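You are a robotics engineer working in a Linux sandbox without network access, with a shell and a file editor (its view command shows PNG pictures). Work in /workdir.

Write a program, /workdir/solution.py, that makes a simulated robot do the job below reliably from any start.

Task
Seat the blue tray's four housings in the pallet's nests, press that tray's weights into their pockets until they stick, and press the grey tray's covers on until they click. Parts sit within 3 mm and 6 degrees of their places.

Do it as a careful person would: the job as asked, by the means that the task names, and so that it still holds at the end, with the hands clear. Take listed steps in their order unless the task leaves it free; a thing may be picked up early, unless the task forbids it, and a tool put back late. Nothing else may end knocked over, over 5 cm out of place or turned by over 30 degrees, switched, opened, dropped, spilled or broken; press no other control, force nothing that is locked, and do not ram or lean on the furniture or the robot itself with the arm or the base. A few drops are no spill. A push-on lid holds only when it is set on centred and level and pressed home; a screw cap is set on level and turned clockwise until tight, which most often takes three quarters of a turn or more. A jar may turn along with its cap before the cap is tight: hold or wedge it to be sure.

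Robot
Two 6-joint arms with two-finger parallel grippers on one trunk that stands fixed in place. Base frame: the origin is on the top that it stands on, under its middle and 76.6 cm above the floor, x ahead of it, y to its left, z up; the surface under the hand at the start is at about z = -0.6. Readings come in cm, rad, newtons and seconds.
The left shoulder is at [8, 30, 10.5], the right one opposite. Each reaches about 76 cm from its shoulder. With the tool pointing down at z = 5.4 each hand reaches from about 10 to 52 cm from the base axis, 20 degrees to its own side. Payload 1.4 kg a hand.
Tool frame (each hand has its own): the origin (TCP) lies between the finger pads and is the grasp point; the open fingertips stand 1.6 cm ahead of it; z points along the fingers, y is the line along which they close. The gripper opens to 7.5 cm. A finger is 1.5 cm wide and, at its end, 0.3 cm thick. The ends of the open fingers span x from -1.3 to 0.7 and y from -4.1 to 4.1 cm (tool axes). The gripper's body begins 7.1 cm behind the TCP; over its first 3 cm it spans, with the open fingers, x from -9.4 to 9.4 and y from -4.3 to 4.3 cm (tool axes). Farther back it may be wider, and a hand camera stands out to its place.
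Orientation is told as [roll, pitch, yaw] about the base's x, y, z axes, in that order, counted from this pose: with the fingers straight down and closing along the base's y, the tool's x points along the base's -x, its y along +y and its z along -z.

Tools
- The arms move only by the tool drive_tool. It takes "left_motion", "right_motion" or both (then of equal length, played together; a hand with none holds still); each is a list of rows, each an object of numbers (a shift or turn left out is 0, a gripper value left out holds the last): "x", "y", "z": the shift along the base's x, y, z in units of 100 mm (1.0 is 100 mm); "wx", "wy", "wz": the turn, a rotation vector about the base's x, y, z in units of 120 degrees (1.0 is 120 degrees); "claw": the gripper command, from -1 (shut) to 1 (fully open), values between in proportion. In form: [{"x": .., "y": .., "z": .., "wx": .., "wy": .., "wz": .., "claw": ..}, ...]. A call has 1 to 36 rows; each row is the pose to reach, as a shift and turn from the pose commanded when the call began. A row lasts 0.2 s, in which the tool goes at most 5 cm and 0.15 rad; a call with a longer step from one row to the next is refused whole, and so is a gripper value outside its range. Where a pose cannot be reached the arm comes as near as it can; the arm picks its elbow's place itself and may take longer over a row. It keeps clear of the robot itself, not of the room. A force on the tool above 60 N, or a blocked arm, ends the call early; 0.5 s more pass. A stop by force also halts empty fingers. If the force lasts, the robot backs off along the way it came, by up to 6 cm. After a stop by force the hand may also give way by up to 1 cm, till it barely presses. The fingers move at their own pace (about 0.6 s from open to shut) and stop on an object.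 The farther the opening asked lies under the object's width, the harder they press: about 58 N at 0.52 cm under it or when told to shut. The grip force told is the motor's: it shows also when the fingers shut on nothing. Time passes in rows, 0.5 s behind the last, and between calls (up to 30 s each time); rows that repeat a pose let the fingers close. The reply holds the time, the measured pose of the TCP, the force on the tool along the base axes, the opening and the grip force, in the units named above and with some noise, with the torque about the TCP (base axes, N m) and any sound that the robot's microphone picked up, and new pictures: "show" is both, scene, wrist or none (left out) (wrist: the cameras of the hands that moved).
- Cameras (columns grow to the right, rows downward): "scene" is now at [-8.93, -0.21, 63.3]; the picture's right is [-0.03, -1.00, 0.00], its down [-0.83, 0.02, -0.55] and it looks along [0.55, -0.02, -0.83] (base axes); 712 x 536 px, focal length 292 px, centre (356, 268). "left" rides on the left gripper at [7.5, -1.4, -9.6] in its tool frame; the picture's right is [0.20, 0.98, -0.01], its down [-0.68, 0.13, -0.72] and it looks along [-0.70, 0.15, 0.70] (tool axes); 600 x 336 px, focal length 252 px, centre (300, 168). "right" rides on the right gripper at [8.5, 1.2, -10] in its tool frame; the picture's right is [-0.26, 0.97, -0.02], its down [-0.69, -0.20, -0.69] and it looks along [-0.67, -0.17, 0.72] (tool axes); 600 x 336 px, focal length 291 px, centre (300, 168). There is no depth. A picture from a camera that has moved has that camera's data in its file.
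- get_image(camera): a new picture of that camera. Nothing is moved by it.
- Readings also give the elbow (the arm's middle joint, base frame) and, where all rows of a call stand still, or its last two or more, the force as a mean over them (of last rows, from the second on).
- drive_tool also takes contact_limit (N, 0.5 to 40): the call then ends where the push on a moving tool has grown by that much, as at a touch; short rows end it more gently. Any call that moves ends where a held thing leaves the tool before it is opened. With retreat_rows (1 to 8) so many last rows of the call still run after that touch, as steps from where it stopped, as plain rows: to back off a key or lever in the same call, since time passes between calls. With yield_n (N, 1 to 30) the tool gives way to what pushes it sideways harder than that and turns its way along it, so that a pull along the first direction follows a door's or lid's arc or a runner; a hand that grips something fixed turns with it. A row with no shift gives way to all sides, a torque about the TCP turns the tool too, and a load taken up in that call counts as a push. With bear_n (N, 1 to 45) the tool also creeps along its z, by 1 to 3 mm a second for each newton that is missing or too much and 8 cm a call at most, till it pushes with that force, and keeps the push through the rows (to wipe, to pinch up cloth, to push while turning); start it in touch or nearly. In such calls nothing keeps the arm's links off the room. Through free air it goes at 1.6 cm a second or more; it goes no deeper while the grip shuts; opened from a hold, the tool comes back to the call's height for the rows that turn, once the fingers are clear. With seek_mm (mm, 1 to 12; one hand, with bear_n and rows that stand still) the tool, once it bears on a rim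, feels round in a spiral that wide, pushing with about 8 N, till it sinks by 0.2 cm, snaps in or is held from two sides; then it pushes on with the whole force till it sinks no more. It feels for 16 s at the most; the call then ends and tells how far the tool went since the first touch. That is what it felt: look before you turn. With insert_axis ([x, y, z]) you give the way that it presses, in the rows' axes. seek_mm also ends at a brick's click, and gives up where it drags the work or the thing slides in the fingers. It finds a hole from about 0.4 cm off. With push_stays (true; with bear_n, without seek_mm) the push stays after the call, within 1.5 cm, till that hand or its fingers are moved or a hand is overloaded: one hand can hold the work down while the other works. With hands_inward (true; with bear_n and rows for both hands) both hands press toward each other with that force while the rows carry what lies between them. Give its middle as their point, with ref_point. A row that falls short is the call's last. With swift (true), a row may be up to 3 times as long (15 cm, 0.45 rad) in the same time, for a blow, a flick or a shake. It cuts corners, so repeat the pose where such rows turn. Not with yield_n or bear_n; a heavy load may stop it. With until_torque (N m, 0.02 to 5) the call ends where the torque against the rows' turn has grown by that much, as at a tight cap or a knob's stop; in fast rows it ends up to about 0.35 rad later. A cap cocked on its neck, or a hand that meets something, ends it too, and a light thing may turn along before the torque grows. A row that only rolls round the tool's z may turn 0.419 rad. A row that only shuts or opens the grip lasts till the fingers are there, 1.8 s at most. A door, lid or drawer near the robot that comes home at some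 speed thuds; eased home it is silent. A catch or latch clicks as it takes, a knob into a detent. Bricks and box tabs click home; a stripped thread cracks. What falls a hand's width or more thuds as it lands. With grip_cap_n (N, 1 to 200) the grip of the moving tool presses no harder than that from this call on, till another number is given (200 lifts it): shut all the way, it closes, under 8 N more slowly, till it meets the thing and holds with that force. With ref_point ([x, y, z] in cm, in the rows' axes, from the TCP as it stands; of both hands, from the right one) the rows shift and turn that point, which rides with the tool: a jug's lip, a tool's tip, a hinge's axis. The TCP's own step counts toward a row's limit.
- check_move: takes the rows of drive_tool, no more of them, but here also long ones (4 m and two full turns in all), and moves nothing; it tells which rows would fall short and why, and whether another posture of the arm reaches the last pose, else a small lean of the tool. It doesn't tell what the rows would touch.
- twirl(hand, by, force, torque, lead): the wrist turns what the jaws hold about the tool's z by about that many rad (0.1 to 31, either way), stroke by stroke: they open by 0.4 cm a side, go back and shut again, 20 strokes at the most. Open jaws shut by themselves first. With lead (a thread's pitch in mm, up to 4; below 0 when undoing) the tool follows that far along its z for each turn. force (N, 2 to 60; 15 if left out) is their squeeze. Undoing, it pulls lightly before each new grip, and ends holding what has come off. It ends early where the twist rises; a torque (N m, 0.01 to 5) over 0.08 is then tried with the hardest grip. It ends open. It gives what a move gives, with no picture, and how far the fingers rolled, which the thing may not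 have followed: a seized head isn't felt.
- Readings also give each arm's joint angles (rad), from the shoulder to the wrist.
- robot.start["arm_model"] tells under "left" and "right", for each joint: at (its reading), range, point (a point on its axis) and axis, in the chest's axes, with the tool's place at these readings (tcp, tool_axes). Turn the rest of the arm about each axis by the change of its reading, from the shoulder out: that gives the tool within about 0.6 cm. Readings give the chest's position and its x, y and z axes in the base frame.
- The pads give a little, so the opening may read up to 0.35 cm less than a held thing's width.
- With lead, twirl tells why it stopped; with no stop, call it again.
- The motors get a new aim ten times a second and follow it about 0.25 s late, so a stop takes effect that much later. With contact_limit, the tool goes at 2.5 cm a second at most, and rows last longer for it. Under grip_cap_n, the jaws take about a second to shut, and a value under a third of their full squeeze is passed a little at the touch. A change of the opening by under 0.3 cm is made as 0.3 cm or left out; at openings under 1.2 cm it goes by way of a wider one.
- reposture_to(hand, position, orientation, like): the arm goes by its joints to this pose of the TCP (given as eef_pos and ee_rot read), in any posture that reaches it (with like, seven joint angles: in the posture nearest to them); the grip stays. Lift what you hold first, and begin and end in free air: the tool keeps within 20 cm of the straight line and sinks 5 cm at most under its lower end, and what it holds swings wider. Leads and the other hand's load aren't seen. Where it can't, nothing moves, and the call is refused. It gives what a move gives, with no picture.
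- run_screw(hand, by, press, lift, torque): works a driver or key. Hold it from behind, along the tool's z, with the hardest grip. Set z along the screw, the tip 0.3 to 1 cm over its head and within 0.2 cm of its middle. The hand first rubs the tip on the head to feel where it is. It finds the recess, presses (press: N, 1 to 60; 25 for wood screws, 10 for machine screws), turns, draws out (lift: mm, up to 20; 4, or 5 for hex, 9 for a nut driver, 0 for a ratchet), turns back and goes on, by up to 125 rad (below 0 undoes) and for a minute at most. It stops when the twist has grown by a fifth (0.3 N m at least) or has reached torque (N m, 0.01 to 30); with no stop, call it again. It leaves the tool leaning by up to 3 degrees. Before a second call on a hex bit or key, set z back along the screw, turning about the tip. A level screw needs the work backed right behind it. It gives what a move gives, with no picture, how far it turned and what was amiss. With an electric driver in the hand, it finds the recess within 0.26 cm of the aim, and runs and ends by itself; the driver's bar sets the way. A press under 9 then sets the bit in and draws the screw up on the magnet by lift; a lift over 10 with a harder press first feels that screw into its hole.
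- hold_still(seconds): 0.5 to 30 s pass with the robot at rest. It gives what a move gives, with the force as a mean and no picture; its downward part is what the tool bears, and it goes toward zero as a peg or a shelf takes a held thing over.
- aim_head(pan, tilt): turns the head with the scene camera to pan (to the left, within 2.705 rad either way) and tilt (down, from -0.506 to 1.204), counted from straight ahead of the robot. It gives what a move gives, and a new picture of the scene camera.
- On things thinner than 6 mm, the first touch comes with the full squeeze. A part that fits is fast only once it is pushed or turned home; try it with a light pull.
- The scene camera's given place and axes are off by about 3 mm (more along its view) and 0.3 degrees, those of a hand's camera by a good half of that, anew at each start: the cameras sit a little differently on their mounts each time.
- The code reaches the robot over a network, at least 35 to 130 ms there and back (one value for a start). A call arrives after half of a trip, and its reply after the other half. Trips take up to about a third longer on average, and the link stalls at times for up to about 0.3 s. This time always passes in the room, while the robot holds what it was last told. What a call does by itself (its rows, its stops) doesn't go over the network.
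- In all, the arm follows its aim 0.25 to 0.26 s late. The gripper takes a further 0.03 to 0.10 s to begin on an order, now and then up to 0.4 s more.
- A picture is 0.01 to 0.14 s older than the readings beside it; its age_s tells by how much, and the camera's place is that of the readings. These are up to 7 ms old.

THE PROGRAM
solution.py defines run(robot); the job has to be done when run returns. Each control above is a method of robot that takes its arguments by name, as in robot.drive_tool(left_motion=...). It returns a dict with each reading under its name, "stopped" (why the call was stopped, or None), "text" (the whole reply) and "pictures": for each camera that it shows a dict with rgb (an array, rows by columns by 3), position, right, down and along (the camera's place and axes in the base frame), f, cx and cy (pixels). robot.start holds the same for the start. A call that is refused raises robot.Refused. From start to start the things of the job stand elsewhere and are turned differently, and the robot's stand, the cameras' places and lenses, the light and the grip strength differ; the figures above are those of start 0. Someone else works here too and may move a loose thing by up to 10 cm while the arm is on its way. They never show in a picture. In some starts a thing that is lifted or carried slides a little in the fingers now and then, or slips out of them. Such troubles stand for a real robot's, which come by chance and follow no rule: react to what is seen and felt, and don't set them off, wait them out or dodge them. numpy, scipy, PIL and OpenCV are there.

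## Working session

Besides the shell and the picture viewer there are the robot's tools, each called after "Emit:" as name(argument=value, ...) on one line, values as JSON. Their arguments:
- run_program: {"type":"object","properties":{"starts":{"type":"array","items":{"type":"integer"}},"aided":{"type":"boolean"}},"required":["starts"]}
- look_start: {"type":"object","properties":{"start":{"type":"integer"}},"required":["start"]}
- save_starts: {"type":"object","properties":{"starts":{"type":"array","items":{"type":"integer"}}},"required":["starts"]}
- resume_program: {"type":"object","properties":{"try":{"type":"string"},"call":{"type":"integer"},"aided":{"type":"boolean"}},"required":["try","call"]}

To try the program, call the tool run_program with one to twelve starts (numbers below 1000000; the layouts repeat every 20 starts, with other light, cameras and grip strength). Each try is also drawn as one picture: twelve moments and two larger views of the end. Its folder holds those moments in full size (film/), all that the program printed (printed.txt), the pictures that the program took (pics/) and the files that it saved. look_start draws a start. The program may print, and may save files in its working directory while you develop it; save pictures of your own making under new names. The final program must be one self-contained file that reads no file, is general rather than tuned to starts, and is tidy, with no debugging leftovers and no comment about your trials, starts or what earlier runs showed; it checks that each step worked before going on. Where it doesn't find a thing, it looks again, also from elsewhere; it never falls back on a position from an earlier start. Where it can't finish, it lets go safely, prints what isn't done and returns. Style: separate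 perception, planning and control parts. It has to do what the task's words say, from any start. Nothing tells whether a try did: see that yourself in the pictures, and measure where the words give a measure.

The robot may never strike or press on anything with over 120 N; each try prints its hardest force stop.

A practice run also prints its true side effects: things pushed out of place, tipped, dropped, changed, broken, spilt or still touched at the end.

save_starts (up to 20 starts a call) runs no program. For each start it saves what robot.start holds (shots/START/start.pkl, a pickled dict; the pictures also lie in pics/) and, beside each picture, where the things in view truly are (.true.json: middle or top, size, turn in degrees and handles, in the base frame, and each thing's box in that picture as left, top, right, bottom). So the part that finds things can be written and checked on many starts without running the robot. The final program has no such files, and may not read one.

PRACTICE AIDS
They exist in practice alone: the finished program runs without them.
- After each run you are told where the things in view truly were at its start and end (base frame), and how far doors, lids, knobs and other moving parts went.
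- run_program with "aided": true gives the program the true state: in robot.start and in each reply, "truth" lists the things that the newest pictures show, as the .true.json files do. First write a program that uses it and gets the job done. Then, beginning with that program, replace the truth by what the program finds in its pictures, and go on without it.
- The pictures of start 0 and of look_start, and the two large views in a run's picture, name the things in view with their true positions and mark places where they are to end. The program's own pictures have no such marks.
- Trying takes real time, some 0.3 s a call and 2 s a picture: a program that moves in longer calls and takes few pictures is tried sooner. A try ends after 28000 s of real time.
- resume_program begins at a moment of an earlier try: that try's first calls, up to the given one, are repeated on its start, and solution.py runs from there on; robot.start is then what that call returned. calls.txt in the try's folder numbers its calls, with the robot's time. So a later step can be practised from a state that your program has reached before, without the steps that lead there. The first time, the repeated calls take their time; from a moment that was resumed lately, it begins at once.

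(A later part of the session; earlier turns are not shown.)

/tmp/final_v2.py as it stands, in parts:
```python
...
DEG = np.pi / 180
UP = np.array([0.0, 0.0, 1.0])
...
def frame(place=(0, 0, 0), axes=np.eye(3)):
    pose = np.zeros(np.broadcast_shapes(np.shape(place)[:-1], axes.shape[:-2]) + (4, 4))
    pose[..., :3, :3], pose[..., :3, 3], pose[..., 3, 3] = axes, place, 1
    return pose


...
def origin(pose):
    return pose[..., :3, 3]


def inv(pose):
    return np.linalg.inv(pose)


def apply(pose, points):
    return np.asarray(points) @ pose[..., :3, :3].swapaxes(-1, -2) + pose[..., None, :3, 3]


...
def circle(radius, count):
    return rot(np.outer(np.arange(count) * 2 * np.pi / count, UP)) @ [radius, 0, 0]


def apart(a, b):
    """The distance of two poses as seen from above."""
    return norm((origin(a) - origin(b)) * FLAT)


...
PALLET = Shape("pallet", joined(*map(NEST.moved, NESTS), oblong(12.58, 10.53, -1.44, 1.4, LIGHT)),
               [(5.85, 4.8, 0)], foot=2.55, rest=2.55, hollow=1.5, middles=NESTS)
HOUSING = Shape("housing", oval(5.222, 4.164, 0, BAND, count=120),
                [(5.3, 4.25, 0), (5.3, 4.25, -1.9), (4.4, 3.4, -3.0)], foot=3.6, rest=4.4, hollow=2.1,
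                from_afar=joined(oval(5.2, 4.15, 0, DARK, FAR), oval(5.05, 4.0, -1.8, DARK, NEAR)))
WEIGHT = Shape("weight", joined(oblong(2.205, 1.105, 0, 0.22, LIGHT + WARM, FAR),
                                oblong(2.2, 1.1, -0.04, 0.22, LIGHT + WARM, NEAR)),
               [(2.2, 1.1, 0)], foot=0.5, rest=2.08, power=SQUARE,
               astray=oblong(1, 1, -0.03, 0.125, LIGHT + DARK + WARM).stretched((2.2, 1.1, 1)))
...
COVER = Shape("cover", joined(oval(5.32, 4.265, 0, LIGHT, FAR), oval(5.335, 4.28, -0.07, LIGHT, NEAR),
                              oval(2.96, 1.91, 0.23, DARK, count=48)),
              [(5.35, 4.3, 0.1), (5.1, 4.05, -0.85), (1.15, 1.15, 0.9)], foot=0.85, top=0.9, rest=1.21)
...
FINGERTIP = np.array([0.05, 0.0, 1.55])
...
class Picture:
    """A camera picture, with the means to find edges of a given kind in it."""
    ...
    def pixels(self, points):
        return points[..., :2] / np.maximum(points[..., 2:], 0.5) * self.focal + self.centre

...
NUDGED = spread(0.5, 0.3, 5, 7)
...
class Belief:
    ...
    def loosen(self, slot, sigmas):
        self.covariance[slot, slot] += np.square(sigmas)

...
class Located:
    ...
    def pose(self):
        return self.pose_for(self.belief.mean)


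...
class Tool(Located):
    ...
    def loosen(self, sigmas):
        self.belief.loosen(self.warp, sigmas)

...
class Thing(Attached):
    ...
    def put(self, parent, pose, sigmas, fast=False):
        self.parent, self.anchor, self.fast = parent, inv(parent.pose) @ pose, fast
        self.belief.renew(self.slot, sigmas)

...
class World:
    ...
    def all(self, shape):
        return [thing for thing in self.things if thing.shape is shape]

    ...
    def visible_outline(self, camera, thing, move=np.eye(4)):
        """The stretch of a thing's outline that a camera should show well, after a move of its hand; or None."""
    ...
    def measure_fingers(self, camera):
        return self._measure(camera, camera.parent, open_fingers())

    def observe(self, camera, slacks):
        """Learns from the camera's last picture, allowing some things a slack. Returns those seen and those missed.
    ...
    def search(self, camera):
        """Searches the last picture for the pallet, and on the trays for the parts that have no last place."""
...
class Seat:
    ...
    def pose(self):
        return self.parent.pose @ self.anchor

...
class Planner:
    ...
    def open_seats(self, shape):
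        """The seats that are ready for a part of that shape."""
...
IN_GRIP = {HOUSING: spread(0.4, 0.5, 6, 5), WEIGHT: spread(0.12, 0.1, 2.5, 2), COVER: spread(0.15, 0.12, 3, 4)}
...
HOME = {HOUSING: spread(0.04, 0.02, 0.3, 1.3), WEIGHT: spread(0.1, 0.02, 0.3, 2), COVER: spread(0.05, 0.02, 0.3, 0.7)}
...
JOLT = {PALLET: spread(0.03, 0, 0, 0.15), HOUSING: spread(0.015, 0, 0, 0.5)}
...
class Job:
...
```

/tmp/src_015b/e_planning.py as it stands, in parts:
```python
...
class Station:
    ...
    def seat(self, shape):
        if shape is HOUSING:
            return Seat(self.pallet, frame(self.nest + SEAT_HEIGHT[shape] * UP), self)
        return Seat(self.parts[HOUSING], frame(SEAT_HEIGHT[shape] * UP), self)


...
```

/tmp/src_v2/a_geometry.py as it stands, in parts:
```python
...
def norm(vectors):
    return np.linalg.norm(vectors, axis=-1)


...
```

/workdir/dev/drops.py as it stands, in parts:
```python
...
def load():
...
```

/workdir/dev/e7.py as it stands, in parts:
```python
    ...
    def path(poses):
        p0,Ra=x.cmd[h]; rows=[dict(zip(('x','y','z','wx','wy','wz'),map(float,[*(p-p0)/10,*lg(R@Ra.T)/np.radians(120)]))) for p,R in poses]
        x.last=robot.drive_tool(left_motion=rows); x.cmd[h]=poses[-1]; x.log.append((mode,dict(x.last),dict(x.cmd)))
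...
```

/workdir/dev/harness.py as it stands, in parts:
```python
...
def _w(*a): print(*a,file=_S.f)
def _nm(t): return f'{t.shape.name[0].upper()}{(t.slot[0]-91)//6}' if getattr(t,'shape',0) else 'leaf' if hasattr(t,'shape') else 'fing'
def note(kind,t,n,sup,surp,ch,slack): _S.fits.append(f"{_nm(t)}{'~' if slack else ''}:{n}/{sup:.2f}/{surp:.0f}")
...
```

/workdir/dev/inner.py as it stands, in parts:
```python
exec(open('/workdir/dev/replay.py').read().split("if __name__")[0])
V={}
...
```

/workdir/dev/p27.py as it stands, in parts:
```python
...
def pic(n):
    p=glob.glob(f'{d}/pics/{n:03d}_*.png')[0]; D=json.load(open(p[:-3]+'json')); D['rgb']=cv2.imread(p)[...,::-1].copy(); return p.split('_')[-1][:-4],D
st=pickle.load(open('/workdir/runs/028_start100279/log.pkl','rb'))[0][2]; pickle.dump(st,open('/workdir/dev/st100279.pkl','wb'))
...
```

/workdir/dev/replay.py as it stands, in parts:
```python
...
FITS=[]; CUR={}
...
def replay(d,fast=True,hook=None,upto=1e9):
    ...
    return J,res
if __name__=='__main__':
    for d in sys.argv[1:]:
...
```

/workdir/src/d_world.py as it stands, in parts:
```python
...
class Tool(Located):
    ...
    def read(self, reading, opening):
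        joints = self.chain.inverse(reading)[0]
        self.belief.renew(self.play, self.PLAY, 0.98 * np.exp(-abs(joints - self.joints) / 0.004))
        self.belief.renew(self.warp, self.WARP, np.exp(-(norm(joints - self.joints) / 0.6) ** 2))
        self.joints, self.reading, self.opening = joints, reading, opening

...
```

View /workdir/v/a.png

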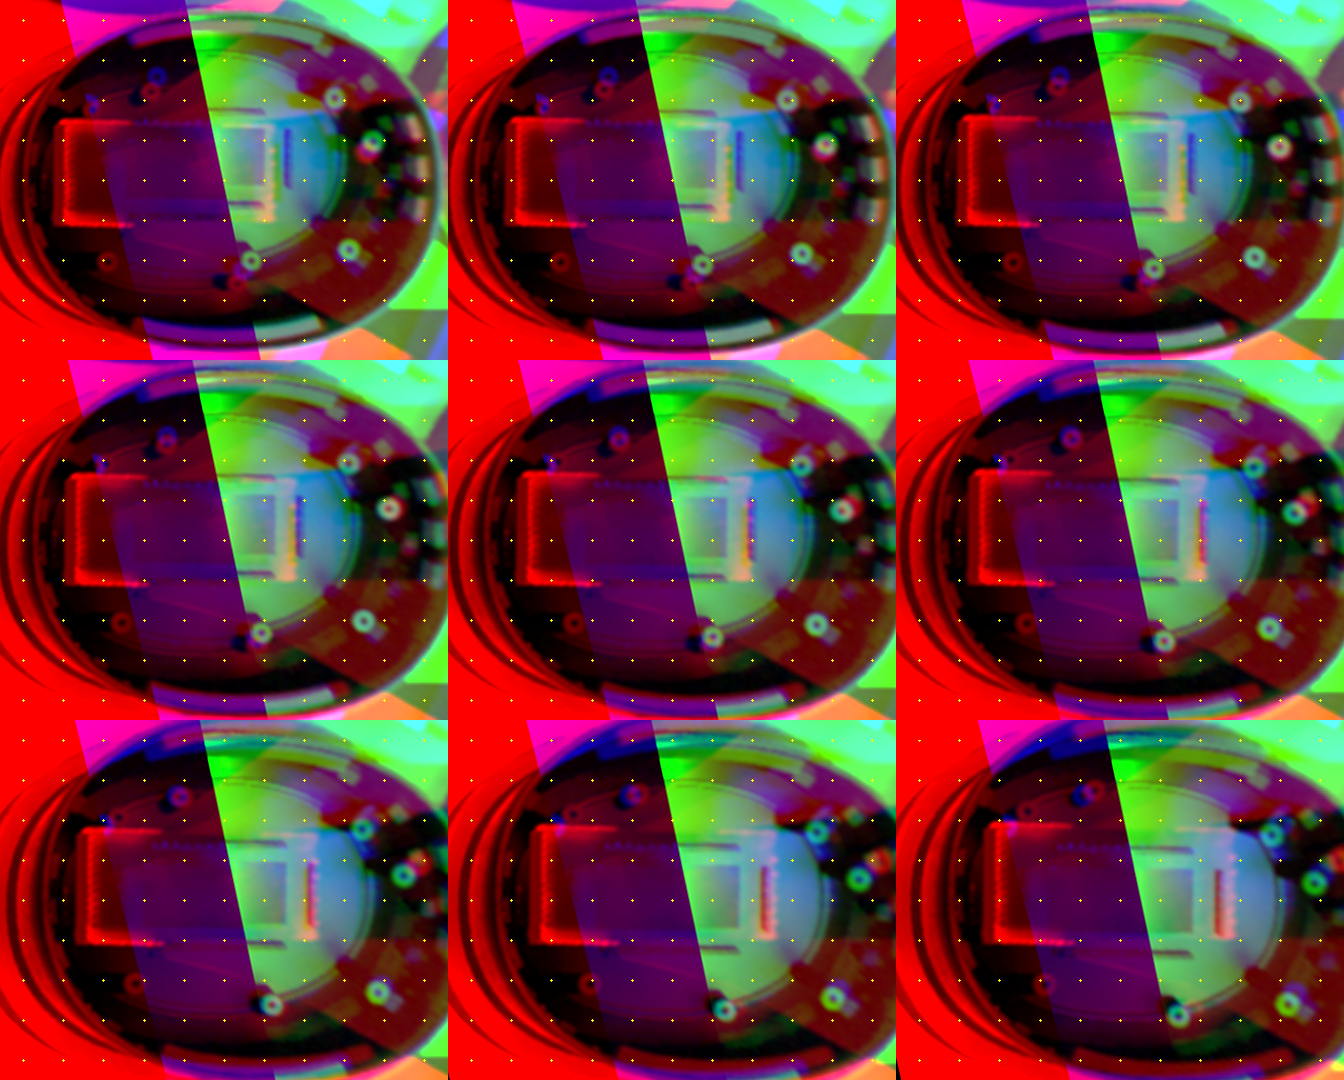

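```bash
cd /workdir && export OMP_NUM_THREADS=1 && cat > dev/rels.py <<'E'
import re,glob,numpy as np
np.set_printoptions(precision=2,suppress=True)
N=0
for d in sorted(glob.glob('runs/0*/out.txt')):
    if int(d.split('/')[1][:3])<16: continue
    cur=None; prev=None; L=open(d).read().split('\n')
    for i,l in enumerate(L):
        if l.startswith('> transfer'): cur=l.split()[2:4]
        if l.startswith('> let_go'): seat=np.array(l.split('[')[1].split(']')[0].split(),float)
        m=re.match(r'  #(\d+) t\d+ (\S+) \w+ \[(.*?)\] e \[(.*?)\] F \[(.*?)\] o (\S+)',l)
        if m:
            p=np.array(m[3].split(),float)
            if ('let_go.release' in m[2] or 'let_go.grip' in m[2]) and cur[1][0]=='W' and seat[2]>1.3:
                N+=1
                F=np.array(m[5].split(),float)
                if np.linalg.norm((p-prev)[:2])>0.17 or F[2]>7: print(d.split('/')[1],m[1],*cur,'moved',p-prev,'F',F,'tcp-seat',prev-seat,m[6],[x[:50] for x in L[i:i+8] if x.startswith('< let_go')])
            prev=p
print(N)
E
python3 dev/rels.py
```

```text
016_start2 135 left W6 moved [ 0.03  0.1  -0.01] F [ 0.  1. 10.] tcp-seat [-0.77 -0.04  2.31] 3.06 ['< let_go offset [0.16 0.25 2.31 0.04] [0.   0.16 0']
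016_start2 172 left W6 moved [0.   0.35 0.03] F [ 1. -1.  5.] tcp-seat [-0.7  -0.29  2.36] 3.08 ['< let_go offset [0.06 0.13 1.09 0.24] [0.06 0.01 0']
016_start2 340 left W5 moved [-0.01  0.23 -0.01] F [0. 2. 4.] tcp-seat [-0.5  -0.45  2.14] 3.06 ['< let_go offset [0.03 0.14 1.02 0.47] [0.02 0.03 0']
016_start2 493 left W8 moved [ 0.05  0.21 -0.23] F [ 3. -2.  5.] tcp-seat [-0.37 -0.19  2.87] 3.06 ['< let_go offset [0.17 0.34 3.71 1.55] [ 0.13 -0.1 ']
016_start4 123 left W6 moved [ 0.07 -0.29  0.04] F [-1.  3.  3.] tcp-seat [-0.59 -0.12  1.99] 3.11 ['< let_go offset [0.04 0.12 0.99 0.47] [ 0.   -0.03']
016_start4 153 left W8 moved [-0.04 -0.34  0.05] F [ 1. -2.  8.] tcp-seat [-0.31 -0.17  1.83] 3.11 ['< let_go offset [0.08 0.1  0.93 0.31] [ 0.08 -0.02']
016_start4 190 left W7 moved [ 0.17 -0.19 -0.16] F [-2.  2.  1.] tcp-seat [-0.34 -0.14  1.84] 3.11 ['< let_go offset [0.02 0.13 3.11 4.65] [ 0.01 -0.02']
016_start4 240 right W7 moved [-0.15 -0.26  0.02] F [-2. -3.  3.] tcp-seat [-0.09  0.4   1.78] 3.11 ['< let_go offset [0.05 0.05 0.82 0.13] [-0.01 -0.05']
016_start6 348 left W8 moved [-0.04  0.31  0.1 ] F [0. 1. 1.] tcp-seat [0.08 0.68 1.7 ] 3.07 ['< let_go offset [0.29 0.33 4.95 0.99] [0.27 0.11 0']
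016_start8 280 left W7 moved [ 0.01 -0.21  0.13] F [ 1. -1.  1.] tcp-seat [-0.37  0.48  1.49] 3.08 ['< let_go offset [0.04 0.13 0.68 0.31] [ 0.02 -0.03']
016_start8 311 left W5 moved [ 0.07 -0.16  0.13] F [ 0. -1.  1.] tcp-seat [-0.4   0.38  1.39] 3.1 ['< let_go offset [0.2  0.22 2.26 1.23] [ 0.19 -0.07']
020_start20 143 left W8 moved [-0.01 -0.22  0.06] F [ 0. -1.  1.] tcp-seat [-0.14 -0.7   1.9 ] 3.09 ['< let_go offset [0.07 0.13 1.08 1.14] [ 0.06 -0.03']
020_start20 172 left W7 moved [ 0.13 -0.34  0.13] F [1. 0. 1.] tcp-seat [-0.45 -0.77  1.99] 3.09 ['< let_go offset [0.08 0.21 1.19 1.08] [ 0.05 -0.06']
020_start21 129 left W6 moved [-0.08 -0.31 -0.01] F [-1.  2.  7.] tcp-seat [0.51 0.2  1.85] 3.07 ['< let_go offset [0.07 0.06 0.43 0.05] [ 0.07 -0.03']
020_start21 204 left W9 moved [ 0.14 -0.24 -0.24] F [ 1. -1.  6.] tcp-seat [-0.02  0.23  1.77] 3.07 ['< let_go offset [0.04 0.15 0.57 1.47] [ 0.02 -0.04']
020_start22 115 left W6 moved [ 0.03 -0.36  0.  ] F [-1.  2.  9.] tcp-seat [-1.44 -0.27  2.32] 3.1 ['< let_go offset [0.05 0.07 0.53 0.17] [-0.04 -0.02']
020_start22 144 left W9 moved [ 0.14 -0.33  0.04] F [-2.  2.  2.] tcp-seat [-1.51 -0.07  2.16] 3.1 ['< let_go offset [0.05 0.13 0.7  0.49] [-0.01 -0.05']
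020_start22 172 left W8 moved [-0.07  0.26  0.02] F [ 1.  1. 10.] tcp-seat [-1.25 -0.28  2.1 ] 3.1 ['< let_go offset [0.03 0.03 0.05 0.28] [-0.02 -0.01']
020_start22 203 left W7 moved [ 0.02 -0.17  0.  ] F [-1.  1.  5.] tcp-seat [-1.21 -0.13  1.93] 3.1 ['< let_go offset [0.05 0.05 0.46 0.1 ] [0.04 0.03 0']
020_start25 133 left W7 moved [ 0.06 -0.31  0.03] F [ 2. -3.  7.] tcp-seat [-0.43  0.25  1.97] 3.08 ['< let_go offset [0.02 0.11 0.22 0.4 ] [-0.   -0.02']
020_start25 166 left W8 moved [ 0.08 -0.16  0.11] F [0. 0. 2.] tcp-seat [-0.16  0.12  1.82] 3.08 ['< let_go offset [0.53 0.26 1.06 3.01] [ 0.23 -0.47']
020_start25 189 left W8 moved [-0.04  0.28  0.02] F [ 3. -1.  9.] tcp-seat [0.09 0.29 1.71] 3.08 ['< let_go offset [0.09 0.14 1.05 0.43] [0.09 0.01 0']
020_start25 220 left W9 moved [ 0.08 -0.23  0.11] F [ 3. -3.  3.] tcp-seat [-0.51  0.31  1.79] 3.08 ['< let_go offset [0.02 0.13 0.56 0.46] [ 0.02 -0.  ']
021_start23 214 left W8 moved [-0.02  0.06 -0.23] F [ 1. -2.  8.] tcp-seat [-0.64  0.14  2.07] 3.08 ['< let_go offset [0.07 0.12 0.55 0.56] [ 0.07 -0.01']
021_start23 358 right W9 moved [-0.04 -0.18  0.02] F [-2. -1.  4.] tcp-seat [0.22 0.02 1.44] 3.08 ['< let_go offset [ 0.07 -0.01  0.4   0.12] [-0.06 -']
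021_start24 541 right W8 moved [0.01 0.19 0.03] F [2. 2. 7.] tcp-seat [0.46 0.01 1.15] 3.09 ['< let_go offset [0.06 0.03 0.39 0.32] [-0.05  0.03']
021_start26 143 left W7 moved [ 0.04 -0.19  0.16] F [0. 0. 1.] tcp-seat [-0.69  0.61  1.6 ] 3.1 ['< let_go offset [0.04 0.09 0.16 0.44] [ 0.03 -0.03']
021_start26 326 left W8 moved [-0.03  0.25 -0.01] F [-3.  6.  2.] tcp-seat [-1.12  0.39  1.65] 3.08 ['< let_go offset [0.11 0.05 0.59 0.47] [0.11 0.   0']
021_start27 274 left W7 moved [ 0.04  0.03 -0.2 ] F [ 0.  4. 13.] tcp-seat [ 0.74 -0.73  1.54] 3.04 ['< let_go offset [0.58 0.36 0.13 0.13] [0.13 0.57 0']
021_start27 331 left W8 moved [0.   0.31 0.06] F [-3.  3. 13.] tcp-seat [ 1.86 -0.93  1.45] 3.04 ['< let_go offset [0.09 0.09 0.56 0.56] [0.07 0.05 0']
021_start27 468 left W6 moved [ 0.13 -0.14 -0.21] F [-3.  3.  0.] tcp-seat [ 0.24 -0.14  1.74] 3.07 ['< let_go offset [0.06 0.09 0.47 0.98] [0.06 0.01 0']
022_start24 138 left W6 moved [ 0.02  0.31 -0.03] F [ 0. -2. 10.] tcp-seat [-0.15 -0.3   1.69] 3.09 ['< let_go offset [0.04 0.14 1.08 0.45] [-0.02 -0.03']
022_start24 245 left W9 moved [-0.09 -0.32  0.12] F [0. 0. 0.] tcp-seat [-0.32 -0.26  1.63] 3.11 ['< let_go offset [0.03 0.07 0.04 0.59] [ 0.02 -0.02']
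022_start27 172 left W7 moved [ 0.12 -0.08  0.01] F [ 0.  0. 10.] tcp-seat [-0.73 -0.54  1.7 ] 3.07 ['< let_go offset [0.03 0.11 0.07 0.56] [ 0.02 -0.02']
022_start27 211 left W9 moved [0.02 0.11 0.02] F [ 0.  0. 12.] tcp-seat [-0.86 -0.37  1.64] 3.07 ['< let_go offset [0.03 0.21 2.47 1.43] [-0.02 -0.02']
022_start27 246 left W8 moved [-0.05  0.33  0.03] F [1. 0. 9.] tcp-seat [-0.81 -0.51  1.64] 3.07 ['< let_go offset [0.02 0.11 0.29 2.02] [0.02 0.01 0']
022_start27 285 left W6 moved [ 0.28 -0.01 -0.1 ] F [-1.  0.  2.] tcp-seat [-0.68 -0.41  1.62] 3.07 ['< let_go offset [0.03 0.17 0.15 0.36] [-0.03 -0.  ']
022_start29 247 left W7 moved [-0.18  0.2   0.13] F [0. 1. 1.] tcp-seat [-0.81  0.16  1.4 ] 3.08 ['< let_go offset [0.05 0.03 0.25 0.18] [-0.04 -0.02']
022_start30 253 left W7 moved [ 0.07 -0.19  0.  ] F [-2.  3.  7.] tcp-seat [-0.22 -0.34  2.07] 3.08 ['< let_go offset [0.03 0.12 0.27 1.33] [0.03 0.01 0']
025_start31 158 left W9 moved [-0.13  0.21  0.06] F [0. 1. 1.] tcp-seat [0.08 0.56 1.94] 3.12 ['< let_go offset [0.06 0.1  0.6  1.41] [ 0.04 -0.05']
025_start31 235 left W7 moved [-0.06  0.2  -0.03] F [-2.  3.  5.] tcp-seat [0.19 0.35 1.61] 3.08 ['< let_go offset [0.02 0.12 0.78 0.47] [-0.   -0.02']
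025_start31 283 right W8 moved [ 0.   -0.29  0.01] F [ 0. -3. 11.] tcp-seat [ 0.09 -0.4   1.42] 3.08 ['< let_go offset [0.08 0.14 1.37 0.61] [0.07 0.03 0']
025_start32 115 left W7 moved [ 0.07 -0.33  0.05] F [0. 0. 6.] tcp-seat [-1.43 -0.94  2.15] 3.08 ['< let_go offset [0.06 0.11 0.45 0.  ] [ 0.01 -0.06']
025_start32 148 left W6 moved [ 0.1  -0.34  0.07] F [-1.  1.  8.] tcp-seat [-1.13 -0.75  1.93] 3.1 ['< let_go offset [0.05 0.03 0.54 0.7 ] [ 0.05 -0.02']
025_start32 179 left W9 moved [ 0.1  -0.2  -0.02] F [ 2. -4.  7.] tcp-seat [-1.42 -0.75  2.22] 3.08 ['< let_go offset [0.04 0.14 0.31 0.49] [0.04 0.   0']
025_start32 213 left W8 moved [-0.05  0.17 -0.04] F [-1.  2.  6.] tcp-seat [-0.77 -0.52  1.76] 3.08 ['< let_go offset [0.08 0.04 0.19 0.17] [-0.05  0.06']
025_start33 177 left W6 moved [-0.09  0.16 -0.01] F [0. 2. 9.] tcp-seat [-0.74 -1.69  2.3 ] 3.04 ['< let_go offset [0.06 0.05 0.51 0.84] [ 0.02 -0.05']
025_start33 212 left W9 moved [-0.03  0.26  0.02] F [-1.  2.  7.] tcp-seat [-0.61 -1.24  2.2 ] 3.06 ['< let_go offset [0.02 0.11 0.36 0.96] [0.01 0.01 0']
025_start35 142 left W7 moved [-0.06  0.14  0.02] F [ 3. -1.  8.] tcp-seat [-0.84 -0.79  1.84] 3.04 ['< let_go offset [0.07 0.12 0.95 0.17] [0.06 0.01 0']
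025_start35 205 left W6 moved [-0.04  0.24  0.01] F [1. 0. 6.] tcp-seat [-0.59 -0.7   1.75] 3.08 ['< let_go offset [0.11 0.08 0.57 0.84] [ 0.1  -0.02']
025_start36 119 left W6 moved [ 0.04 -0.22  0.07] F [0. 0. 1.] tcp-seat [-0.05 -0.47  1.87] 3.11 ['< let_go offset [0.04 0.09 0.52 0.07] [0.03 0.02 0']
025_start36 152 left W9 moved [ 0.08 -0.2   0.1 ] F [0. 0. 1.] tcp-seat [-0.11 -0.42  1.74] 3.11 ['< let_go offset [0.05 0.08 0.28 0.41] [ 0.05 -0.  ']
025_start36 183 left W7 moved [-0.01  0.3   0.1 ] F [0. 1. 2.] tcp-seat [-0.02 -0.51  1.68] 3.11 ['< let_go offset [0.03 0.09 0.6  1.52] [ 0.02 -0.02']
025_start37 117 left W6 moved [ 0.11 -0.33  0.03] F [ 1. -1.  8.] tcp-seat [-0.16  0.38  1.94] 3.12 ['< let_go offset [0.14 0.11 0.68 0.11] [ 0.13 -0.06']
025_start37 158 left W7 moved [ 0.04 -0.25  0.02] F [-2.  1.  4.] tcp-seat [-0.31  0.4   1.71] 3.12 ['< let_go offset [0.03 0.08 0.54 0.53] [-0.02  0.02']
025_start37 195 left W9 moved [ 0.06 -0.27  0.01] F [0. 0. 4.] tcp-seat [-0.43  0.45  1.89] 3.12 ['< let_go offset [0.07 0.06 0.22 0.41] [ 0.07 -0.01']
025_start38 154 left W6 moved [ 0.02 -0.24 -0.02] F [ 2. -3.  8.] tcp-seat [0.68 1.1  1.67] 3.06 ['< let_go offset [0.09 0.14 0.52 0.41] [ 0.09 -0.  ']
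025_start38 216 left W8 moved [0.06 0.17 0.1 ] F [0. 0. 1.] tcp-seat [0.15 1.04 1.75] 3.09 ['< let_go offset [0.04 0.08 0.4  1.26] [ 0.03 -0.03']
025_start39 151 left W6 moved [-0.04  0.22  0.01] F [ 1. -3. 10.] tcp-seat [-0.25 -0.78  2.32] 3.06 ['< let_go offset [0.07 0.08 0.84 0.65] [ 0.07 -0.02']
028_start100279 126 left W6 moved [ 0.03 -0.28  0.04] F [ 1. -2.  9.] tcp-seat [ 0.41 -0.9   1.91] 3.07 ['< let_go offset [0.02 0.1  0.54 1.05] [ 0.02 -0.02']
028_start100279 193 right W9 moved [-0.05 -0.19 -0.01] F [1. 0. 6.] tcp-seat [ 0.63 -0.2   1.53] 3.07 ['< let_go offset [0.11 0.11 0.83 0.41] [0.09 0.06 0']
028_start100279 231 left W7 moved [-0.06  0.15 -0.02] F [ 3. -3.  8.] tcp-seat [ 0.1  -0.96  1.89] 3.07 ['< let_go offset [0.04 0.08 0.47 0.61] [0.03 0.02 0']
031_start65 107 left W8 moved [-0.09  0.29  0.02] F [ 5. -1.  8.] tcp-seat [0.06 0.18 1.57] 3.1 ['< let_go offset [0.01 0.09 0.1  1.25] [-0.01  0.01']
031_start65 154 left W9 moved [-0.04  0.17  0.1 ] F [0. 0. 1.] tcp-seat [-0.16  0.15  1.77] 3.1 ['< let_go offset [0.06 0.11 0.46 1.17] [ 0.05 -0.03']
033_start24695 117 left W8 moved [-0.15  0.32 -0.01] F [ 2. -1. 10.] tcp-seat [-0.31 -0.91  1.79] 3.09 ['< let_go offset [0.04 0.04 0.5  0.72] [0.04 0.   0']
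033_start24695 146 left W9 moved [ 0.06 -0.38  0.02] F [-2.  1.  4.] tcp-seat [-0.63 -0.63  1.87] 3.07 ['< let_go offset [0.03 0.09 0.2  3.54] [ 0.02 -0.03']
033_start24695 182 left W6 moved [-0.03  0.24  0.03] F [-1.  4.  8.] tcp-seat [-0.2  -0.75  1.69] 3.07 ['< let_go offset [0.04 0.06 1.11 1.24] [ 0.01 -0.04']
033_start24695 214 left W7 moved [-0.06  0.33  0.02] F [ 3.  1. 10.] tcp-seat [-0.24 -0.52  1.66] 3.09 ['< let_go offset [0.09 0.03 0.28 0.4 ] [-0.05  0.08']
033_start3319 174 left W6 moved [ 0.01 -0.3   0.03] F [-1.  1.  4.] tcp-seat [-0.82 -0.36  2.27] 3.08 ['< let_go offset [0.25 0.25 4.44 0.85] [ 0.23 -0.08']
033_start3319 199 right W6 moved [-0.01  0.1   0.02] F [3. 1. 9.] tcp-seat [-0.33  0.49  1.6 ] 3.04 ['< let_go offset [0.08 0.16 1.19 1.81] [ 0.06 -0.04']
033_start3319 233 left W8 moved [ 0.15 -0.1  -0.1 ] F [-1.  1.  2.] tcp-seat [-0.76 -0.25  2.  ] 3.08 ['< let_go offset [0.01 0.1  0.3  1.43] [ 0.   -0.01']
033_start650017 154 left W6 moved [-0.07  0.21 -0.04] F [-1.  1.  7.] tcp-seat [-0.22  0.    1.52] 3.06 ['< let_go offset [0.02 0.06 0.14 0.1 ] [0.02 0.01 0']
033_start650017 182 left W9 moved [ 0.11 -0.4   0.03] F [ 1. -1. 10.] tcp-seat [-0.63  0.04  1.52] 3.06 ['< let_go offset [ 0.53  0.69 11.28  1.45] [ 0.5  -']
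033_start650017 212 right W9 moved [0.05 0.17 0.02] F [4. 3. 6.] tcp-seat [-0.08 -0.03  1.64] 3.06 ['< let_go offset [0.06 0.07 0.35 0.04] [-0.06 -0.01']
143
```

```bash
cd /workdir && cat > dev/callmap.py <<'E'
import sys,glob,os
d=sys.argv[1]; P=sorted(os.path.basename(p)[:-4] for p in glob.glob(d+'/pics/*.png') if '/000_' not in p)
C=[l.split() for l in open(d+'/calls.txt') if 'get_image' in l]
print(' '.join(f'{p[:5]}=#{c[0]}' for p,c in zip(P,C) if int(sys.argv[2])<=int(p[:3])<=int(sys.argv[3])))
E
python3 dev/callmap.py runs/032_start24695 584 840; python3 dev/callmap.py runs/032_start3319 380 450; grep -v "drive_tool$\|get_image$" runs/032_start*/calls.txt | head; cat > solution.py <<'E'
def run(robot):
    print(robot.start["text"])
E
python3 - <<'E'
import json,glob,numpy as np
np.set_printoptions(precision=2,suppress=True)
for n in (593,596,602,616,622,629,633,635,649,653,667,671,675,684,691,708,717,725,741,748,758,774,791,801,817,825,832):
    D=json.load(open(glob.glob(f'/workdir/runs/032_start24695/pics/{n:03d}_*.json')[0])); print(n,np.array(D['position']),np.array(D['along']),np.array(D['right']))
E
```

```text
584_r=#535 586_r=#537 588_r=#539 593_r=#544 596_r=#546 602_r=#552 616_r=#566 622_r=#572 629_r=#579 633_r=#582 635_r=#584 649_r=#598 653_r=#602 667_r=#615 671_r=#619 675_r=#623 684_r=#632 691_r=#639 708_r=#655 717_r=#664 725_r=#672 733_r=#680 741_r=#688 748_r=#695 758_r=#704 766_r=#712 774_r=#720 782_r=#728 791_r=#737 801_r=#746 809_r=#754 817_r=#762 825_r=#770 832_r=#777 835_s=#780
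381_r=#340 383_r=#342 387_r=#346 389_r=#348 393_r=#352 395_r=#354 412_r=#370 416_r=#374 418_r=#376 432_r=#389 439_r=#396 450_r=#407
593 [ 37.75 -19.53  13.78] [ 0.55 -0.3  -0.78] [0.49 0.87 0.01]
596 [ 40.84 -11.61  19.96] [-0.54  0.34 -0.77] [-0.56 -0.83  0.02]
602 [45.65 -3.66 17.74] [-0.54  0.33 -0.77] [-0.54 -0.84  0.01]
616 [ 40.99 -11.75  20.17] [-0.54  0.33 -0.78] [-0.55 -0.84  0.02]
622 [45.83 -3.58 17.87] [-0.55  0.32 -0.77] [-0.52 -0.86  0.01]
629 [45.64 -3.59 17.71] [-0.55  0.33 -0.77] [-0.51 -0.86  0.  ]
633 [45.71 -3.72 17.8 ] [-0.55  0.33 -0.77] [-0.52 -0.86 -0.  ]
635 [45.79 -3.8  17.8 ] [-0.55  0.33 -0.77] [-0.52 -0.86 -0.  ]
649 [ 40.96 -11.81  19.74] [-0.55  0.33 -0.77] [-0.53 -0.85  0.01]
653 [45.9  -3.56 17.86] [-0.54  0.31 -0.78] [-0.49 -0.87 -0.01]
667 [47.74 -1.59 20.46] [-0.52  0.32 -0.79] [-0.5  -0.87 -0.01]
671 [45.54 -3.2  18.  ] [-0.53  0.31 -0.79] [-0.5  -0.86  0.  ]
675 [45.41 -3.11 17.86] [-0.53  0.31 -0.79] [-0.5  -0.86  0.  ]
684 [ 40.99 -11.26  20.05] [-0.53  0.3  -0.79] [-0.51 -0.86  0.02]
691 [45.4  -3.48 17.98] [-0.53  0.3  -0.79] [-0.5  -0.87  0.01]
708 [ 40.84 -11.26  18.81] [-0.55  0.28 -0.78] [-0.51 -0.86  0.05]
717 [45.3  -3.25 17.5 ] [-0.54  0.27 -0.8 ] [-0.49 -0.87  0.03]
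725 [45.17 -3.35 17.5 ] [-0.53  0.28 -0.8 ] [-0.49 -0.87  0.02]
741 [45.13 -3.15 17.49] [-0.53  0.28 -0.8 ] [-0.49 -0.87  0.02]
748 [47.27 -1.16 19.48] [-0.54  0.29 -0.79] [-0.49 -0.87  0.02]
758 [45.36 -3.66 17.26] [-0.54  0.29 -0.79] [-0.5  -0.86  0.03]
774 [45.39 -3.68 17.24] [-0.54  0.29 -0.79] [-0.5  -0.86  0.03]
791 [ 40.7  -11.48  18.92] [-0.55  0.29 -0.78] [-0.51 -0.86  0.04]
801 [45.62 -3.39 17.43] [-0.53  0.3  -0.79] [-0.52 -0.85  0.03]
817 [45.75 -3.38 17.19] [-0.54  0.31 -0.79] [-0.52 -0.85  0.02]
825 [45.77 -3.36 17.12] [-0.54  0.31 -0.78] [-0.52 -0.85  0.02]
832 [45.65 -3.72 17.21] [-0.55  0.29 -0.78] [-0.53 -0.85  0.05]
```

Emit:
resume_program(try="032_start24695", call=671, aided=true)

```text
start 24695: the program ran to its end; ended at 832 s after 0 calls; force stops 1, the hardest at 60 N; side effects: batch cover1 is still touched; picture: runs/034_start24695/film.png
truly, at the start (base frame, cm): nest pallet middle [33.9, 5.6, 0.7], turned -86.0 degrees; speaker housing middle [26.4, 27.2, 2.0], turned 5.0 degrees; speaker housing middle [23.6, 38.9, 2.0], turned -148.0 degrees; speaker housing middle [39.1, 27.7, 2.0], turned 178.0 degrees; speaker housing middle [36.8, 38.5, 2.0], turned 64.0 degrees; ballast weight middle [49.1, 27.3, 1.2], turned -178.0 degrees; housing cover middle [41.5, -12.9, 0.7], turned 34.0 degrees; ballast weight middle [48.5, 33.0, 1.2], turned 2.0 degrees; housing cover middle [42.8, -24.1, 0.7], turned -173.0 degrees; ballast weight middle [47.9, 38.0, 1.2], turned 9.0 degrees; housing cover middle [28.8, -12.7, 0.7], turned -150.0 degrees; ballast weight middle [47.0, 42.9, 1.2], turned 176.0 degrees; housing cover middle [31.0, -24.4, 0.7], turned 110.0 degrees; housing tray middle [35.8, 33.3, 0.4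], turned 98.0 degrees; steel weight middle [40.2, -37.4, 1.0], turned 1.0 degrees; steel weight middle [40.0, -40.6, 0.7], turned -48.0 degrees
truly, at the end (base frame, cm): nest pallet middle [33.9, 5.6, 0.7], turned -86.0 degrees; speaker housing middle [28.1, 0.0, 2.4], turned 4.0 degrees; speaker housing middle [27.3, 10.3, 2.4], turned -175.0 degrees; speaker housing middle [40.5, 0.9, 2.4], turned -175.0 degrees; speaker housing middle [39.6, 11.2, 2.4], turned 4.0 degrees; ballast weight middle [40.5, 0.9, 2.5], turned -175.0 degrees; housing cover middle [27.1, 10.3, 4.5], turned -175.0 degrees; ballast weight middle [28.1, 0.0, 2.4], turned 5.0 degrees; housing cover middle [40.4, 0.5, 5.0], turned 5.0 degrees; ballast weight middle [39.6, 11.2, 2.4], turned 3.0 degrees; housing cover middle [39.8, 11.2, 4.5], turned 5.0 degrees; ballast weight middle [27.3, 10.3, 2.4], turned -176.0 degrees; housing cover middle [27.9, 0.0, 4.5], turned -176.0 degrees; leaflet middle [58.9, -0.6, 12.6], turned -84.0 degrees; cover tray middle [35.9, -18.2, -0.2], turned -84.0 degrees; mobile phone middle [35.5, 49.9, 0.2], turned -83.0 degrees
truly, parts that move: kitchen scale tare button slides from 0 (shut) to 2 (open) mm: -0 at the start, -0 to -0 on the way, -0 at the end
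time: 831.6
left_eef_pos: [18.16, 53.56, 14.55]
left_ee_rot: [0.009, -0.037, 1.093]
left_contact_force: [0.0, -0.2, 0.1]
left_torque: [0.02, 0.0, 0.02]
left_opening: 3.18
left_grasp_force: 0.1
left_joint angles: [-1.089, 0.108, 0.0, 1.623, 1.372, 1.58, 0.003]
left_elbow: [8.3, 34.3, 36.69]
right_eef_pos: [39.9, 0.87, 6.74]
right_ee_rot: [0.007, 0.133, 2.773]
right_contact_force: [2.1, 3.2, 7.7]
right_torque: [-0.09, 0.24, -0.02]
right_opening: 2.14
right_grasp_force: 54.0
right_joint angles: [0.876, 0.651, 0.0, 1.218, 1.237, 1.698, -1.899]
right_elbow: [17.49, -16.21, 31.5]
right joints allow a turn about the tool's z of: [4.014, 0.0]
chest position: [0.01, -0.02, 10.5]
chest axes: [[1.0, 0.0, 0.0001], [0.0, 1.0, 0.0], [-0.0001, 0.0, 1.0]]
head pan, tilt: [0.148, 1.019]
stops so far: 1, the hardest at 60 N
```

```bash
cd /workdir && export OMP_NUM_THREADS=1 && cp /tmp/final_v2.py solution.py && cat > dev/p32.py <<'E'
# puppet run on the pictures of try 032_start24695
import glob,json,pickle,os
exec(open('/workdir/dev/replay.py').read().split("if __name")[0])
d='/workdir/runs/032_start24695'
def pic(n):
    p=glob.glob(f'{d}/pics/{n:03d}_*.png')[0]; D=json.load(open(p[:-3]+'json')); D['rgb']=cv2.imread(p)[...,::-1].copy(); return p.split('_')[-1][:-4],D
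if not os.path.exists('dev/st24695.pkl'): pickle.dump(pickle.load(open('/workdir/runs/033_start24695/log.pkl','rb'))[0][2],open('dev/st24695.pkl','wb'))
class R: start=pickle.load(open('dev/st24695.pkl','rb'))
J=Job(R); W=J.world; print(W.tools['right'].chain.low,W.tools['right'].chain.high)
nm=lambda t:f'{t.shape.name[0].upper()}{(t.slot[0]-91)//6}'
def take(n,opening=7.5):
    c,D=pic(n); cam=W.cameras[c]
    if cam.parent: cam.parent.read(Picture(D).told@inv(cam.anchor),opening)
    cam.take(D); return cam
def look(n,opening,slack={}):
    cam=take(n,opening); FITS.clear(); seen,_=W.observe(cam,slack)
    print(n,*[f"{nm(f['t'])}:{f['npts']}/{f['sup']:.2f}/{f['surp']:.0f}" for f in FITS],end=' ')
    im=cv2.resize(np.clip(cam.picture.rgb,0,255).astype(np.uint8),None,fx=2,fy=2,interpolation=cv2.INTER_CUBIC)
    for t in W.things:
        o=W.visible_outline(cam,t)
        if o:
            for u in cam.picture.pixels(apply(inv(cam.pose)@t.pose,o.points)): cv2.circle(im,tuple(np.round((u+.5)*2-.5).astype(int).tolist()),1,(0,255,0) if t in seen else (255,0,0),-1)
    os.makedirs('v/ov',exist_ok=True); cv2.imwrite(f'v/ov/{n:04d}.jpg',im[...,::-1])
    return cam
cam=take(4); W.observe(cam,{}); W.search(cam); print(len(W.things))
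for n in (7,9,12,16,19,21):
    cam=take(n); W.measure_fingers(cam); W.observe(cam,{})
for h,s in zip(W.all(HOUSING),J.planner.open_seats(HOUSING)): h.put(s.parent,s.pose,HOME[HOUSING],True)
for h,s in zip(W.all(WEIGHT),J.planner.open_seats(WEIGHT)): h.put(s.parent,s.pose,HOME[WEIGHT],True)
for pre,held,post in (((462,464),(470,473,479,484),496),((502,505),(512,515,522),534),((538,540),(544,546,554,562,565,572),584),
   ((586,588),(593,596,602,616,622,629,633,635,649,653,667,671,675,684,691,708,717,725,733,741,748,758,766,774,782,791,801,809,817,825),832)):
    for n in pre: cam=look(n,3.2); print()
    part=min(W.all(COVER),key=lambda t:apart(t.pose,cam.parent.pose))
    cam=take(held[0],2.15); T=cam.parent
    tip=origin(T.pose@frame(FINGERTIP)); part.put(T,frame(tip-.25*UP,part.pose[:3,:3]),IN_GRIP[COVER])
    for i,n in enumerate(held):
        if pic(n)[1]['position'][2]>18.5:
            part.loosen(IN_GRIP[COVER]/3)
            if i>1: seat.parent.loosen(1.5*JOLT[HOUSING]); W.pallet.loosen(1.5*JOLT[PALLET])
        look(n,2.15,{part:NUDGED}); seat=min(J.planner.open_seats(COVER),key=lambda s:apart(s.pose,part.pose)); u=W.belief.mean[part.slot]
        print('| off',origin(part.pose-seat.pose),'seat',origin(seat.pose),'inhand',np.r_[u[:3],u[3:]/DEG])
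    part.put(seat.parent,seat.pose,HOME[COVER],True); look(post,3.2); print()
E
timeout 550 python3 dev/p32.py | sed -E 's/ +/ /g; s/\[ /[/g; s/ \]/]/g'
```

```text
[-2.58 -1.54 0.03 -1.54 0.03 -2.06] [3.02 2.06 3.05 1.54 3.11 2.06]
13
462 C11:94/0.99/2 H4:89/0.99/1 C12:98/1.00/1 W8:60/1.00/0 P0:47/0.98/1 
464 C11:91/0.99/3 C12:98/1.00/1 H4:73/1.00/0 W8:60/0.98/0 P0:47/0.98/0 
470 C11:87/1.00/0 C12:84/1.00/3 H4:73/0.97/1 W8:60/0.98/0 P0:45/0.98/0 | off [1.15 -13.89 -2.84] seat [40.75 0.6 4.13] inhand [-0.08 -0. 0.04 0.12 0.01 -0.34]
473 C11:85/1.00/0 H3:84/1.00/2 W7:56/1.00/0 | off [-1.04 1.36 3.3] seat [28.32 -0.26 4.13] inhand [-0.09 0. 0.06 0.1 0.16 -0.44]
479 C11:85/1.00/0 H2:64/0.97/2 W6:33/0.97/0 | off [-0.17 -0.14 0.9] seat [27.58 10.21 4.12] inhand [-0.09 0. 0.06 0.1 0.13 -0.46]
484 C11:85/1.00/0 H2:64/0.97/1 W6:32/0.97/0 | off [-0.3 -0.02 0.87] seat [27.58 10.21 4.11] inhand [-0.09 0. 0.06 0.11 0.14 -0.51]
496 C11:89/1.00/6 H2:65/0.94/1 W6:34/0.97/0 
502 C13:112/0.97/0 C10:128/0.97/0 H2:46/1.00/3 W6:39/0.97/2 
505 C13:103/0.97/3 C10:108/0.97/0 
512 C13:93/0.96/0 C10:107/0.97/2 H2:38/1.00/2 W6:22/0.85/2 | off [0.99 -12.67 -2.67] seat [28.31 -0.27 4.12] inhand [-0.06 0.01 0.06 -0.32 0.05 -0.26]
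515 C13:93/0.88/0 H5:77/0.97/3 H4:65/1.00/2 W9:37/1.00/0 | off [-0.58 4.47 3.25] seat [40.76 0.59 4.13] inhand [-0.06 0.01 0.06 -0.35 0.08 -0.29]
522 C13:92/0.93/0 H4:120/1.00/2 W8:60/1.00/1 | off [-0.01 -0.08 0.88] seat [40. 11.05 4.13] inhand [-0.06 0.01 0.06 -0.32 0.09 -0.31]
534 C13:105/0.91/4 H4:120/1.00/1 W8:60/1.00/0 
538 C10:107/0.92/1 C12:41/0.95/0 
540 C10:97/0.96/0 
544 C10:97/0.96/0 | off [3.13 -24.8 -2.56] seat [28.29 -0.27 4.13] inhand [0.04 0.03 0.04 -0.1 0.09 -0.06]
546 C10:96/0.84/0 H4:120/0.92/1 H2:61/0.97/1 P0:61/0.92/2 W8:60/1.00/0 W6:33/1.00/0 | off [-5.38 3.52 3.85] seat [28.3 -0.31 4.13] inhand [0.04 0.04 0.04 -0.19 0.03 -0.04]
554 C10:96/0.90/0 P0:74/0.84/1 H4:76/0.97/0 C11:63/0.94/4 W8:60/1.00/0 | off [0. 0. 1.09] seat [28.3 -0.31 4.13] inhand [0.04 0.03 0.04 -0.16 -0.01 -0.09]
562 C10:96/0.83/0 H4:120/0.95/1 H2:58/1.00/2 P0:62/0.94/1 W8:60/1.00/0 W6:29/1.00/1 | off [-4.94 3.15 3.52] seat [28.32 -0.33 4.13] inhand [0.04 0.03 0.04 -0.39 0.09 -0.26]
565 C10:97/0.89/0 P0:76/0.87/3 H4:75/0.99/0 C11:66/0.92/1 W8:60/1.00/0 | off [0.09 -0.11 1.16] seat [28.32 -0.33 4.12] inhand [0.04 0.03 0.04 -0.39 0.04 -0.28]
572 C10:97/0.90/0 P0:77/0.84/2 H4:78/0.97/1 C11:63/0.97/0 W8:60/1.00/0 | off [-0.02 -0.02 0.85] seat [28.32 -0.33 4.13] inhand [0.04 0.03 0.04 -0.39 0.02 -0.29]
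584 C10:92/0.94/2 P0:96/0.91/2 H4:75/0.99/0 C11:67/0.96/1 W8:60/1.00/0 C13:55/0.95/1 
586 C12:97/0.97/2 
588 C12:90/0.97/0 
593 C12:90/0.97/0 | off [2.82 -25.13 -2.86] seat [40.73 0.6 4.12] inhand [-0.01 -0.01 -0.02 0.05 0.28 -1.19]
596 C12:89/0.91/0 H4:91/0.90/2 C13:96/0.96/1 W8:55/1.00/1 P0:45/0.93/0 | off [-4.76 -7.9 3.14] seat [40.71 0.59 4.14] inhand [-0.02 -0.01 -0.02 0.04 0.55 -1.58]
602 C12:88/0.94/0 C13:78/0.96/0 P0:73/0.89/1 C10:64/0.94/1 | off [-0.01 -0.01 0.9] seat [40.71 0.59 4.14] inhand [-0.02 -0.01 -0.02 0.05 0.5 -1.59]
616 C12:88/0.92/0 H4:93/0.92/3 C13:91/0.95/1 W8:57/1.00/1 P0:51/0.90/1 | off [-4.77 -8.1 3.25] seat [40.74 0.58 4.14] inhand [-0.02 -0.01 -0.01 0.61 0.53 -1.84]
622 C12:88/0.93/0 C13:79/0.97/1 P0:72/0.93/2 C10:59/0.95/0 | off [0.24 -0.13 1.1] seat [40.73 0.6 4.14] inhand [-0.02 -0.01 -0.01 0.77 0.62 -1.92]
629 C12:88/0.94/0 C13:82/0.95/1 P0:72/0.86/2 C10:61/0.95/0 | off [-0.1 0.09 0.9] seat [40.73 0.59 4.14] inhand [-0.02 -0.01 -0.01 0.84 0.66 -2.]
633 C12:88/0.95/0 C13:80/0.96/2 P0:73/0.88/0 C10:61/0.93/0 | off [-0.09 0.08 1.01] seat [40.73 0.58 4.14] inhand [-0.02 -0.01 -0.01 0.87 0.69 -2.05]
635 C12:88/0.94/0 C13:79/0.96/1 P0:71/0.90/0 C10:61/0.93/0 | off [-0.01 0.02 1.02] seat [40.73 0.58 4.14] inhand [-0.02 -0.01 -0.01 0.89 0.71 -2.07]
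649 C12:88/0.92/3 H4:87/0.92/3 C13:86/0.94/1 W8:59/1.00/0 P0:53/0.92/1 | off [-4.93 -8.03 2.94] seat [40.75 0.55 4.14] inhand [-0. -0.02 -0.01 0.41 -0.7 -2.71]
653 C12:89/0.92/0 C13:81/0.95/0 P0:73/0.90/1 C10:54/0.96/0 | off [0.22 0.02 1.03] seat [40.75 0.55 4.14] inhand [-0. -0.02 -0.01 0.24 -0.93 -2.59]
667 C12:89/0.88/0 C10:91/0.96/0 H4:54/0.87/1 P0:62/0.95/1 C13:48/0.92/1 | off [2.26 2.09 3.58] seat [40.76 0.59 4.14] inhand [-0.01 -0.02 -0.01 -0.43 -1.08 -2.62]
671 C12:88/0.94/0 C13:80/0.95/0 P0:71/0.92/1 C10:60/0.95/0 | off [0.11 0.14 1.07] seat [40.75 0.59 4.14] inhand [-0.01 -0.02 -0.01 -0.63 -1.11 -2.62]
675 C12:89/0.96/0 C13:80/0.96/0 P0:69/0.88/0 C10:60/0.93/0 | off [-0.11 0.25 0.9] seat [40.75 0.59 4.14] inhand [-0.01 -0.02 -0.01 -0.68 -1.11 -2.62]
684 C12:89/0.91/0 H4:93/0.92/2 C13:86/0.96/5 W8:55/1.00/0 P0:53/0.94/0 | off [-4.53 -7.97 3.] seat [40.72 0.59 4.15] inhand [-0.01 -0.02 -0.01 -0.8 -1.06 -2.75]
691 C12:88/0.94/0 C13:84/0.96/0 P0:73/0.88/1 C10:52/0.96/0 | off [-0.09 -0.26 0.95] seat [40.72 0.59 4.15] inhand [-0.01 -0.02 -0.01 -0.79 -1.07 -2.68]
708 C12:89/0.91/1 H4:72/0.94/1 W8:60/1.00/1 C13:66/1.00/1 P0:50/0.96/2 | off [-5.06 -8.22 1.86] seat [40.71 0.54 4.15] inhand [-0. -0.02 -0.01 -0.88 -2. -2.95]
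717 C12:87/0.95/0 C13:86/0.95/1 P0:76/0.88/1 C10:46/0.98/0 | off [-0.2 -0.4 0.45] seat [40.7 0.56 4.15] inhand [-0.01 -0.02 -0.02 -0.85 -2.02 -2.82]
725 C12:88/0.95/0 C13:85/0.95/1 P0:75/0.83/1 C10:45/0.98/0 | off [-0.19 -0.41 0.48] seat [40.7 0.56 4.15] inhand [-0.01 -0.02 -0.02 -0.84 -2.05 -2.77]
733 C12:88/0.95/0 C13:85/0.95/1 P0:75/0.84/0 C10:45/0.98/0 | off [-0.19 -0.37 0.49] seat [40.7 0.57 4.14] inhand [-0.01 -0.02 -0.02 -0.82 -2.05 -2.75]
741 C12:88/0.95/0 C13:85/0.95/0 P0:72/0.86/0 C10:49/0.98/0 | off [-0.22 -0.23 0.49] seat [40.7 0.57 4.14] inhand [-0.01 -0.02 -0.02 -0.81 -2.04 -2.75]
748 C12:88/0.90/0 C10:86/0.95/0 H4:52/0.93/2 C13:56/0.95/2 P0:60/0.92/0 | off [1.53 2.1 2.51] seat [40.74 0.56 4.14] inhand [-0. -0.02 -0.02 -0.78 -2.29 -2.76]
758 C12:88/0.94/0 C13:84/0.94/0 P0:74/0.85/0 C10:45/0.98/0 | off [-0.37 -0.59 0.28] seat [40.76 0.55 4.14] inhand [-0.01 -0.02 -0.02 -0.81 -2.13 -2.73]
766 C12:88/0.94/0 C13:84/0.94/0 P0:74/0.85/0 C10:45/1.00/0 | off [-0.37 -0.58 0.28] seat [40.76 0.55 4.14] inhand [-0.01 -0.02 -0.02 -0.8 -2.02 -2.71]
774 C12:88/0.94/0 C13:86/0.94/0 P0:74/0.85/0 C10:45/1.00/0 | off [-0.37 -0.58 0.28] seat [40.76 0.55 4.14] inhand [-0.01 -0.02 -0.02 -0.78 -1.92 -2.7]
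782 C12:88/0.93/1 C13:84/0.94/0 P0:75/0.86/0 C10:46/0.98/0 | off [-0.34 -0.55 0.29] seat [40.77 0.55 4.14] inhand [-0.01 -0.02 -0.02 -0.75 -1.83 -2.69]
791 C12:88/0.90/0 H4:71/0.97/1 W8:60/1.00/2 C13:67/0.99/1 P0:50/1.00/1 | off [-5.21 -8.28 1.96] seat [40.78 0.54 4.15] inhand [-0.01 -0.02 -0.02 -0.81 -1.46 -2.82]
801 C12:88/0.95/0 C13:79/0.95/0 P0:77/0.88/1 C10:56/0.96/0 | off [0.02 -0.12 0.44] seat [40.78 0.53 4.15] inhand [-0.01 -0.02 -0.03 -0.7 -1.47 -2.77]
809 C12:88/0.95/0 C13:78/0.94/0 P0:76/0.86/0 C10:57/0.96/0 | off [0.02 -0.1 0.44] seat [40.78 0.53 4.15] inhand [-0.01 -0.02 -0.03 -0.66 -1.41 -2.76]
817 C12:88/0.94/0 C13:76/0.92/0 P0:77/0.89/0 C10:60/0.93/0 | off [0.07 0.09 0.25] seat [40.78 0.52 4.15] inhand [-0.01 -0.02 -0.03 -0.61 -1.34 -2.78]
825 C12:88/0.94/0 C13:76/0.93/0 P0:76/0.89/0 C10:60/0.93/0 | off [0.08 0.1 0.19] seat [40.78 0.52 4.15] inhand [-0.01 -0.02 -0.03 -0.57 -1.28 -2.79]
832 C12:92/0.91/1 P0:92/0.89/1 C13:72/0.92/2 
```

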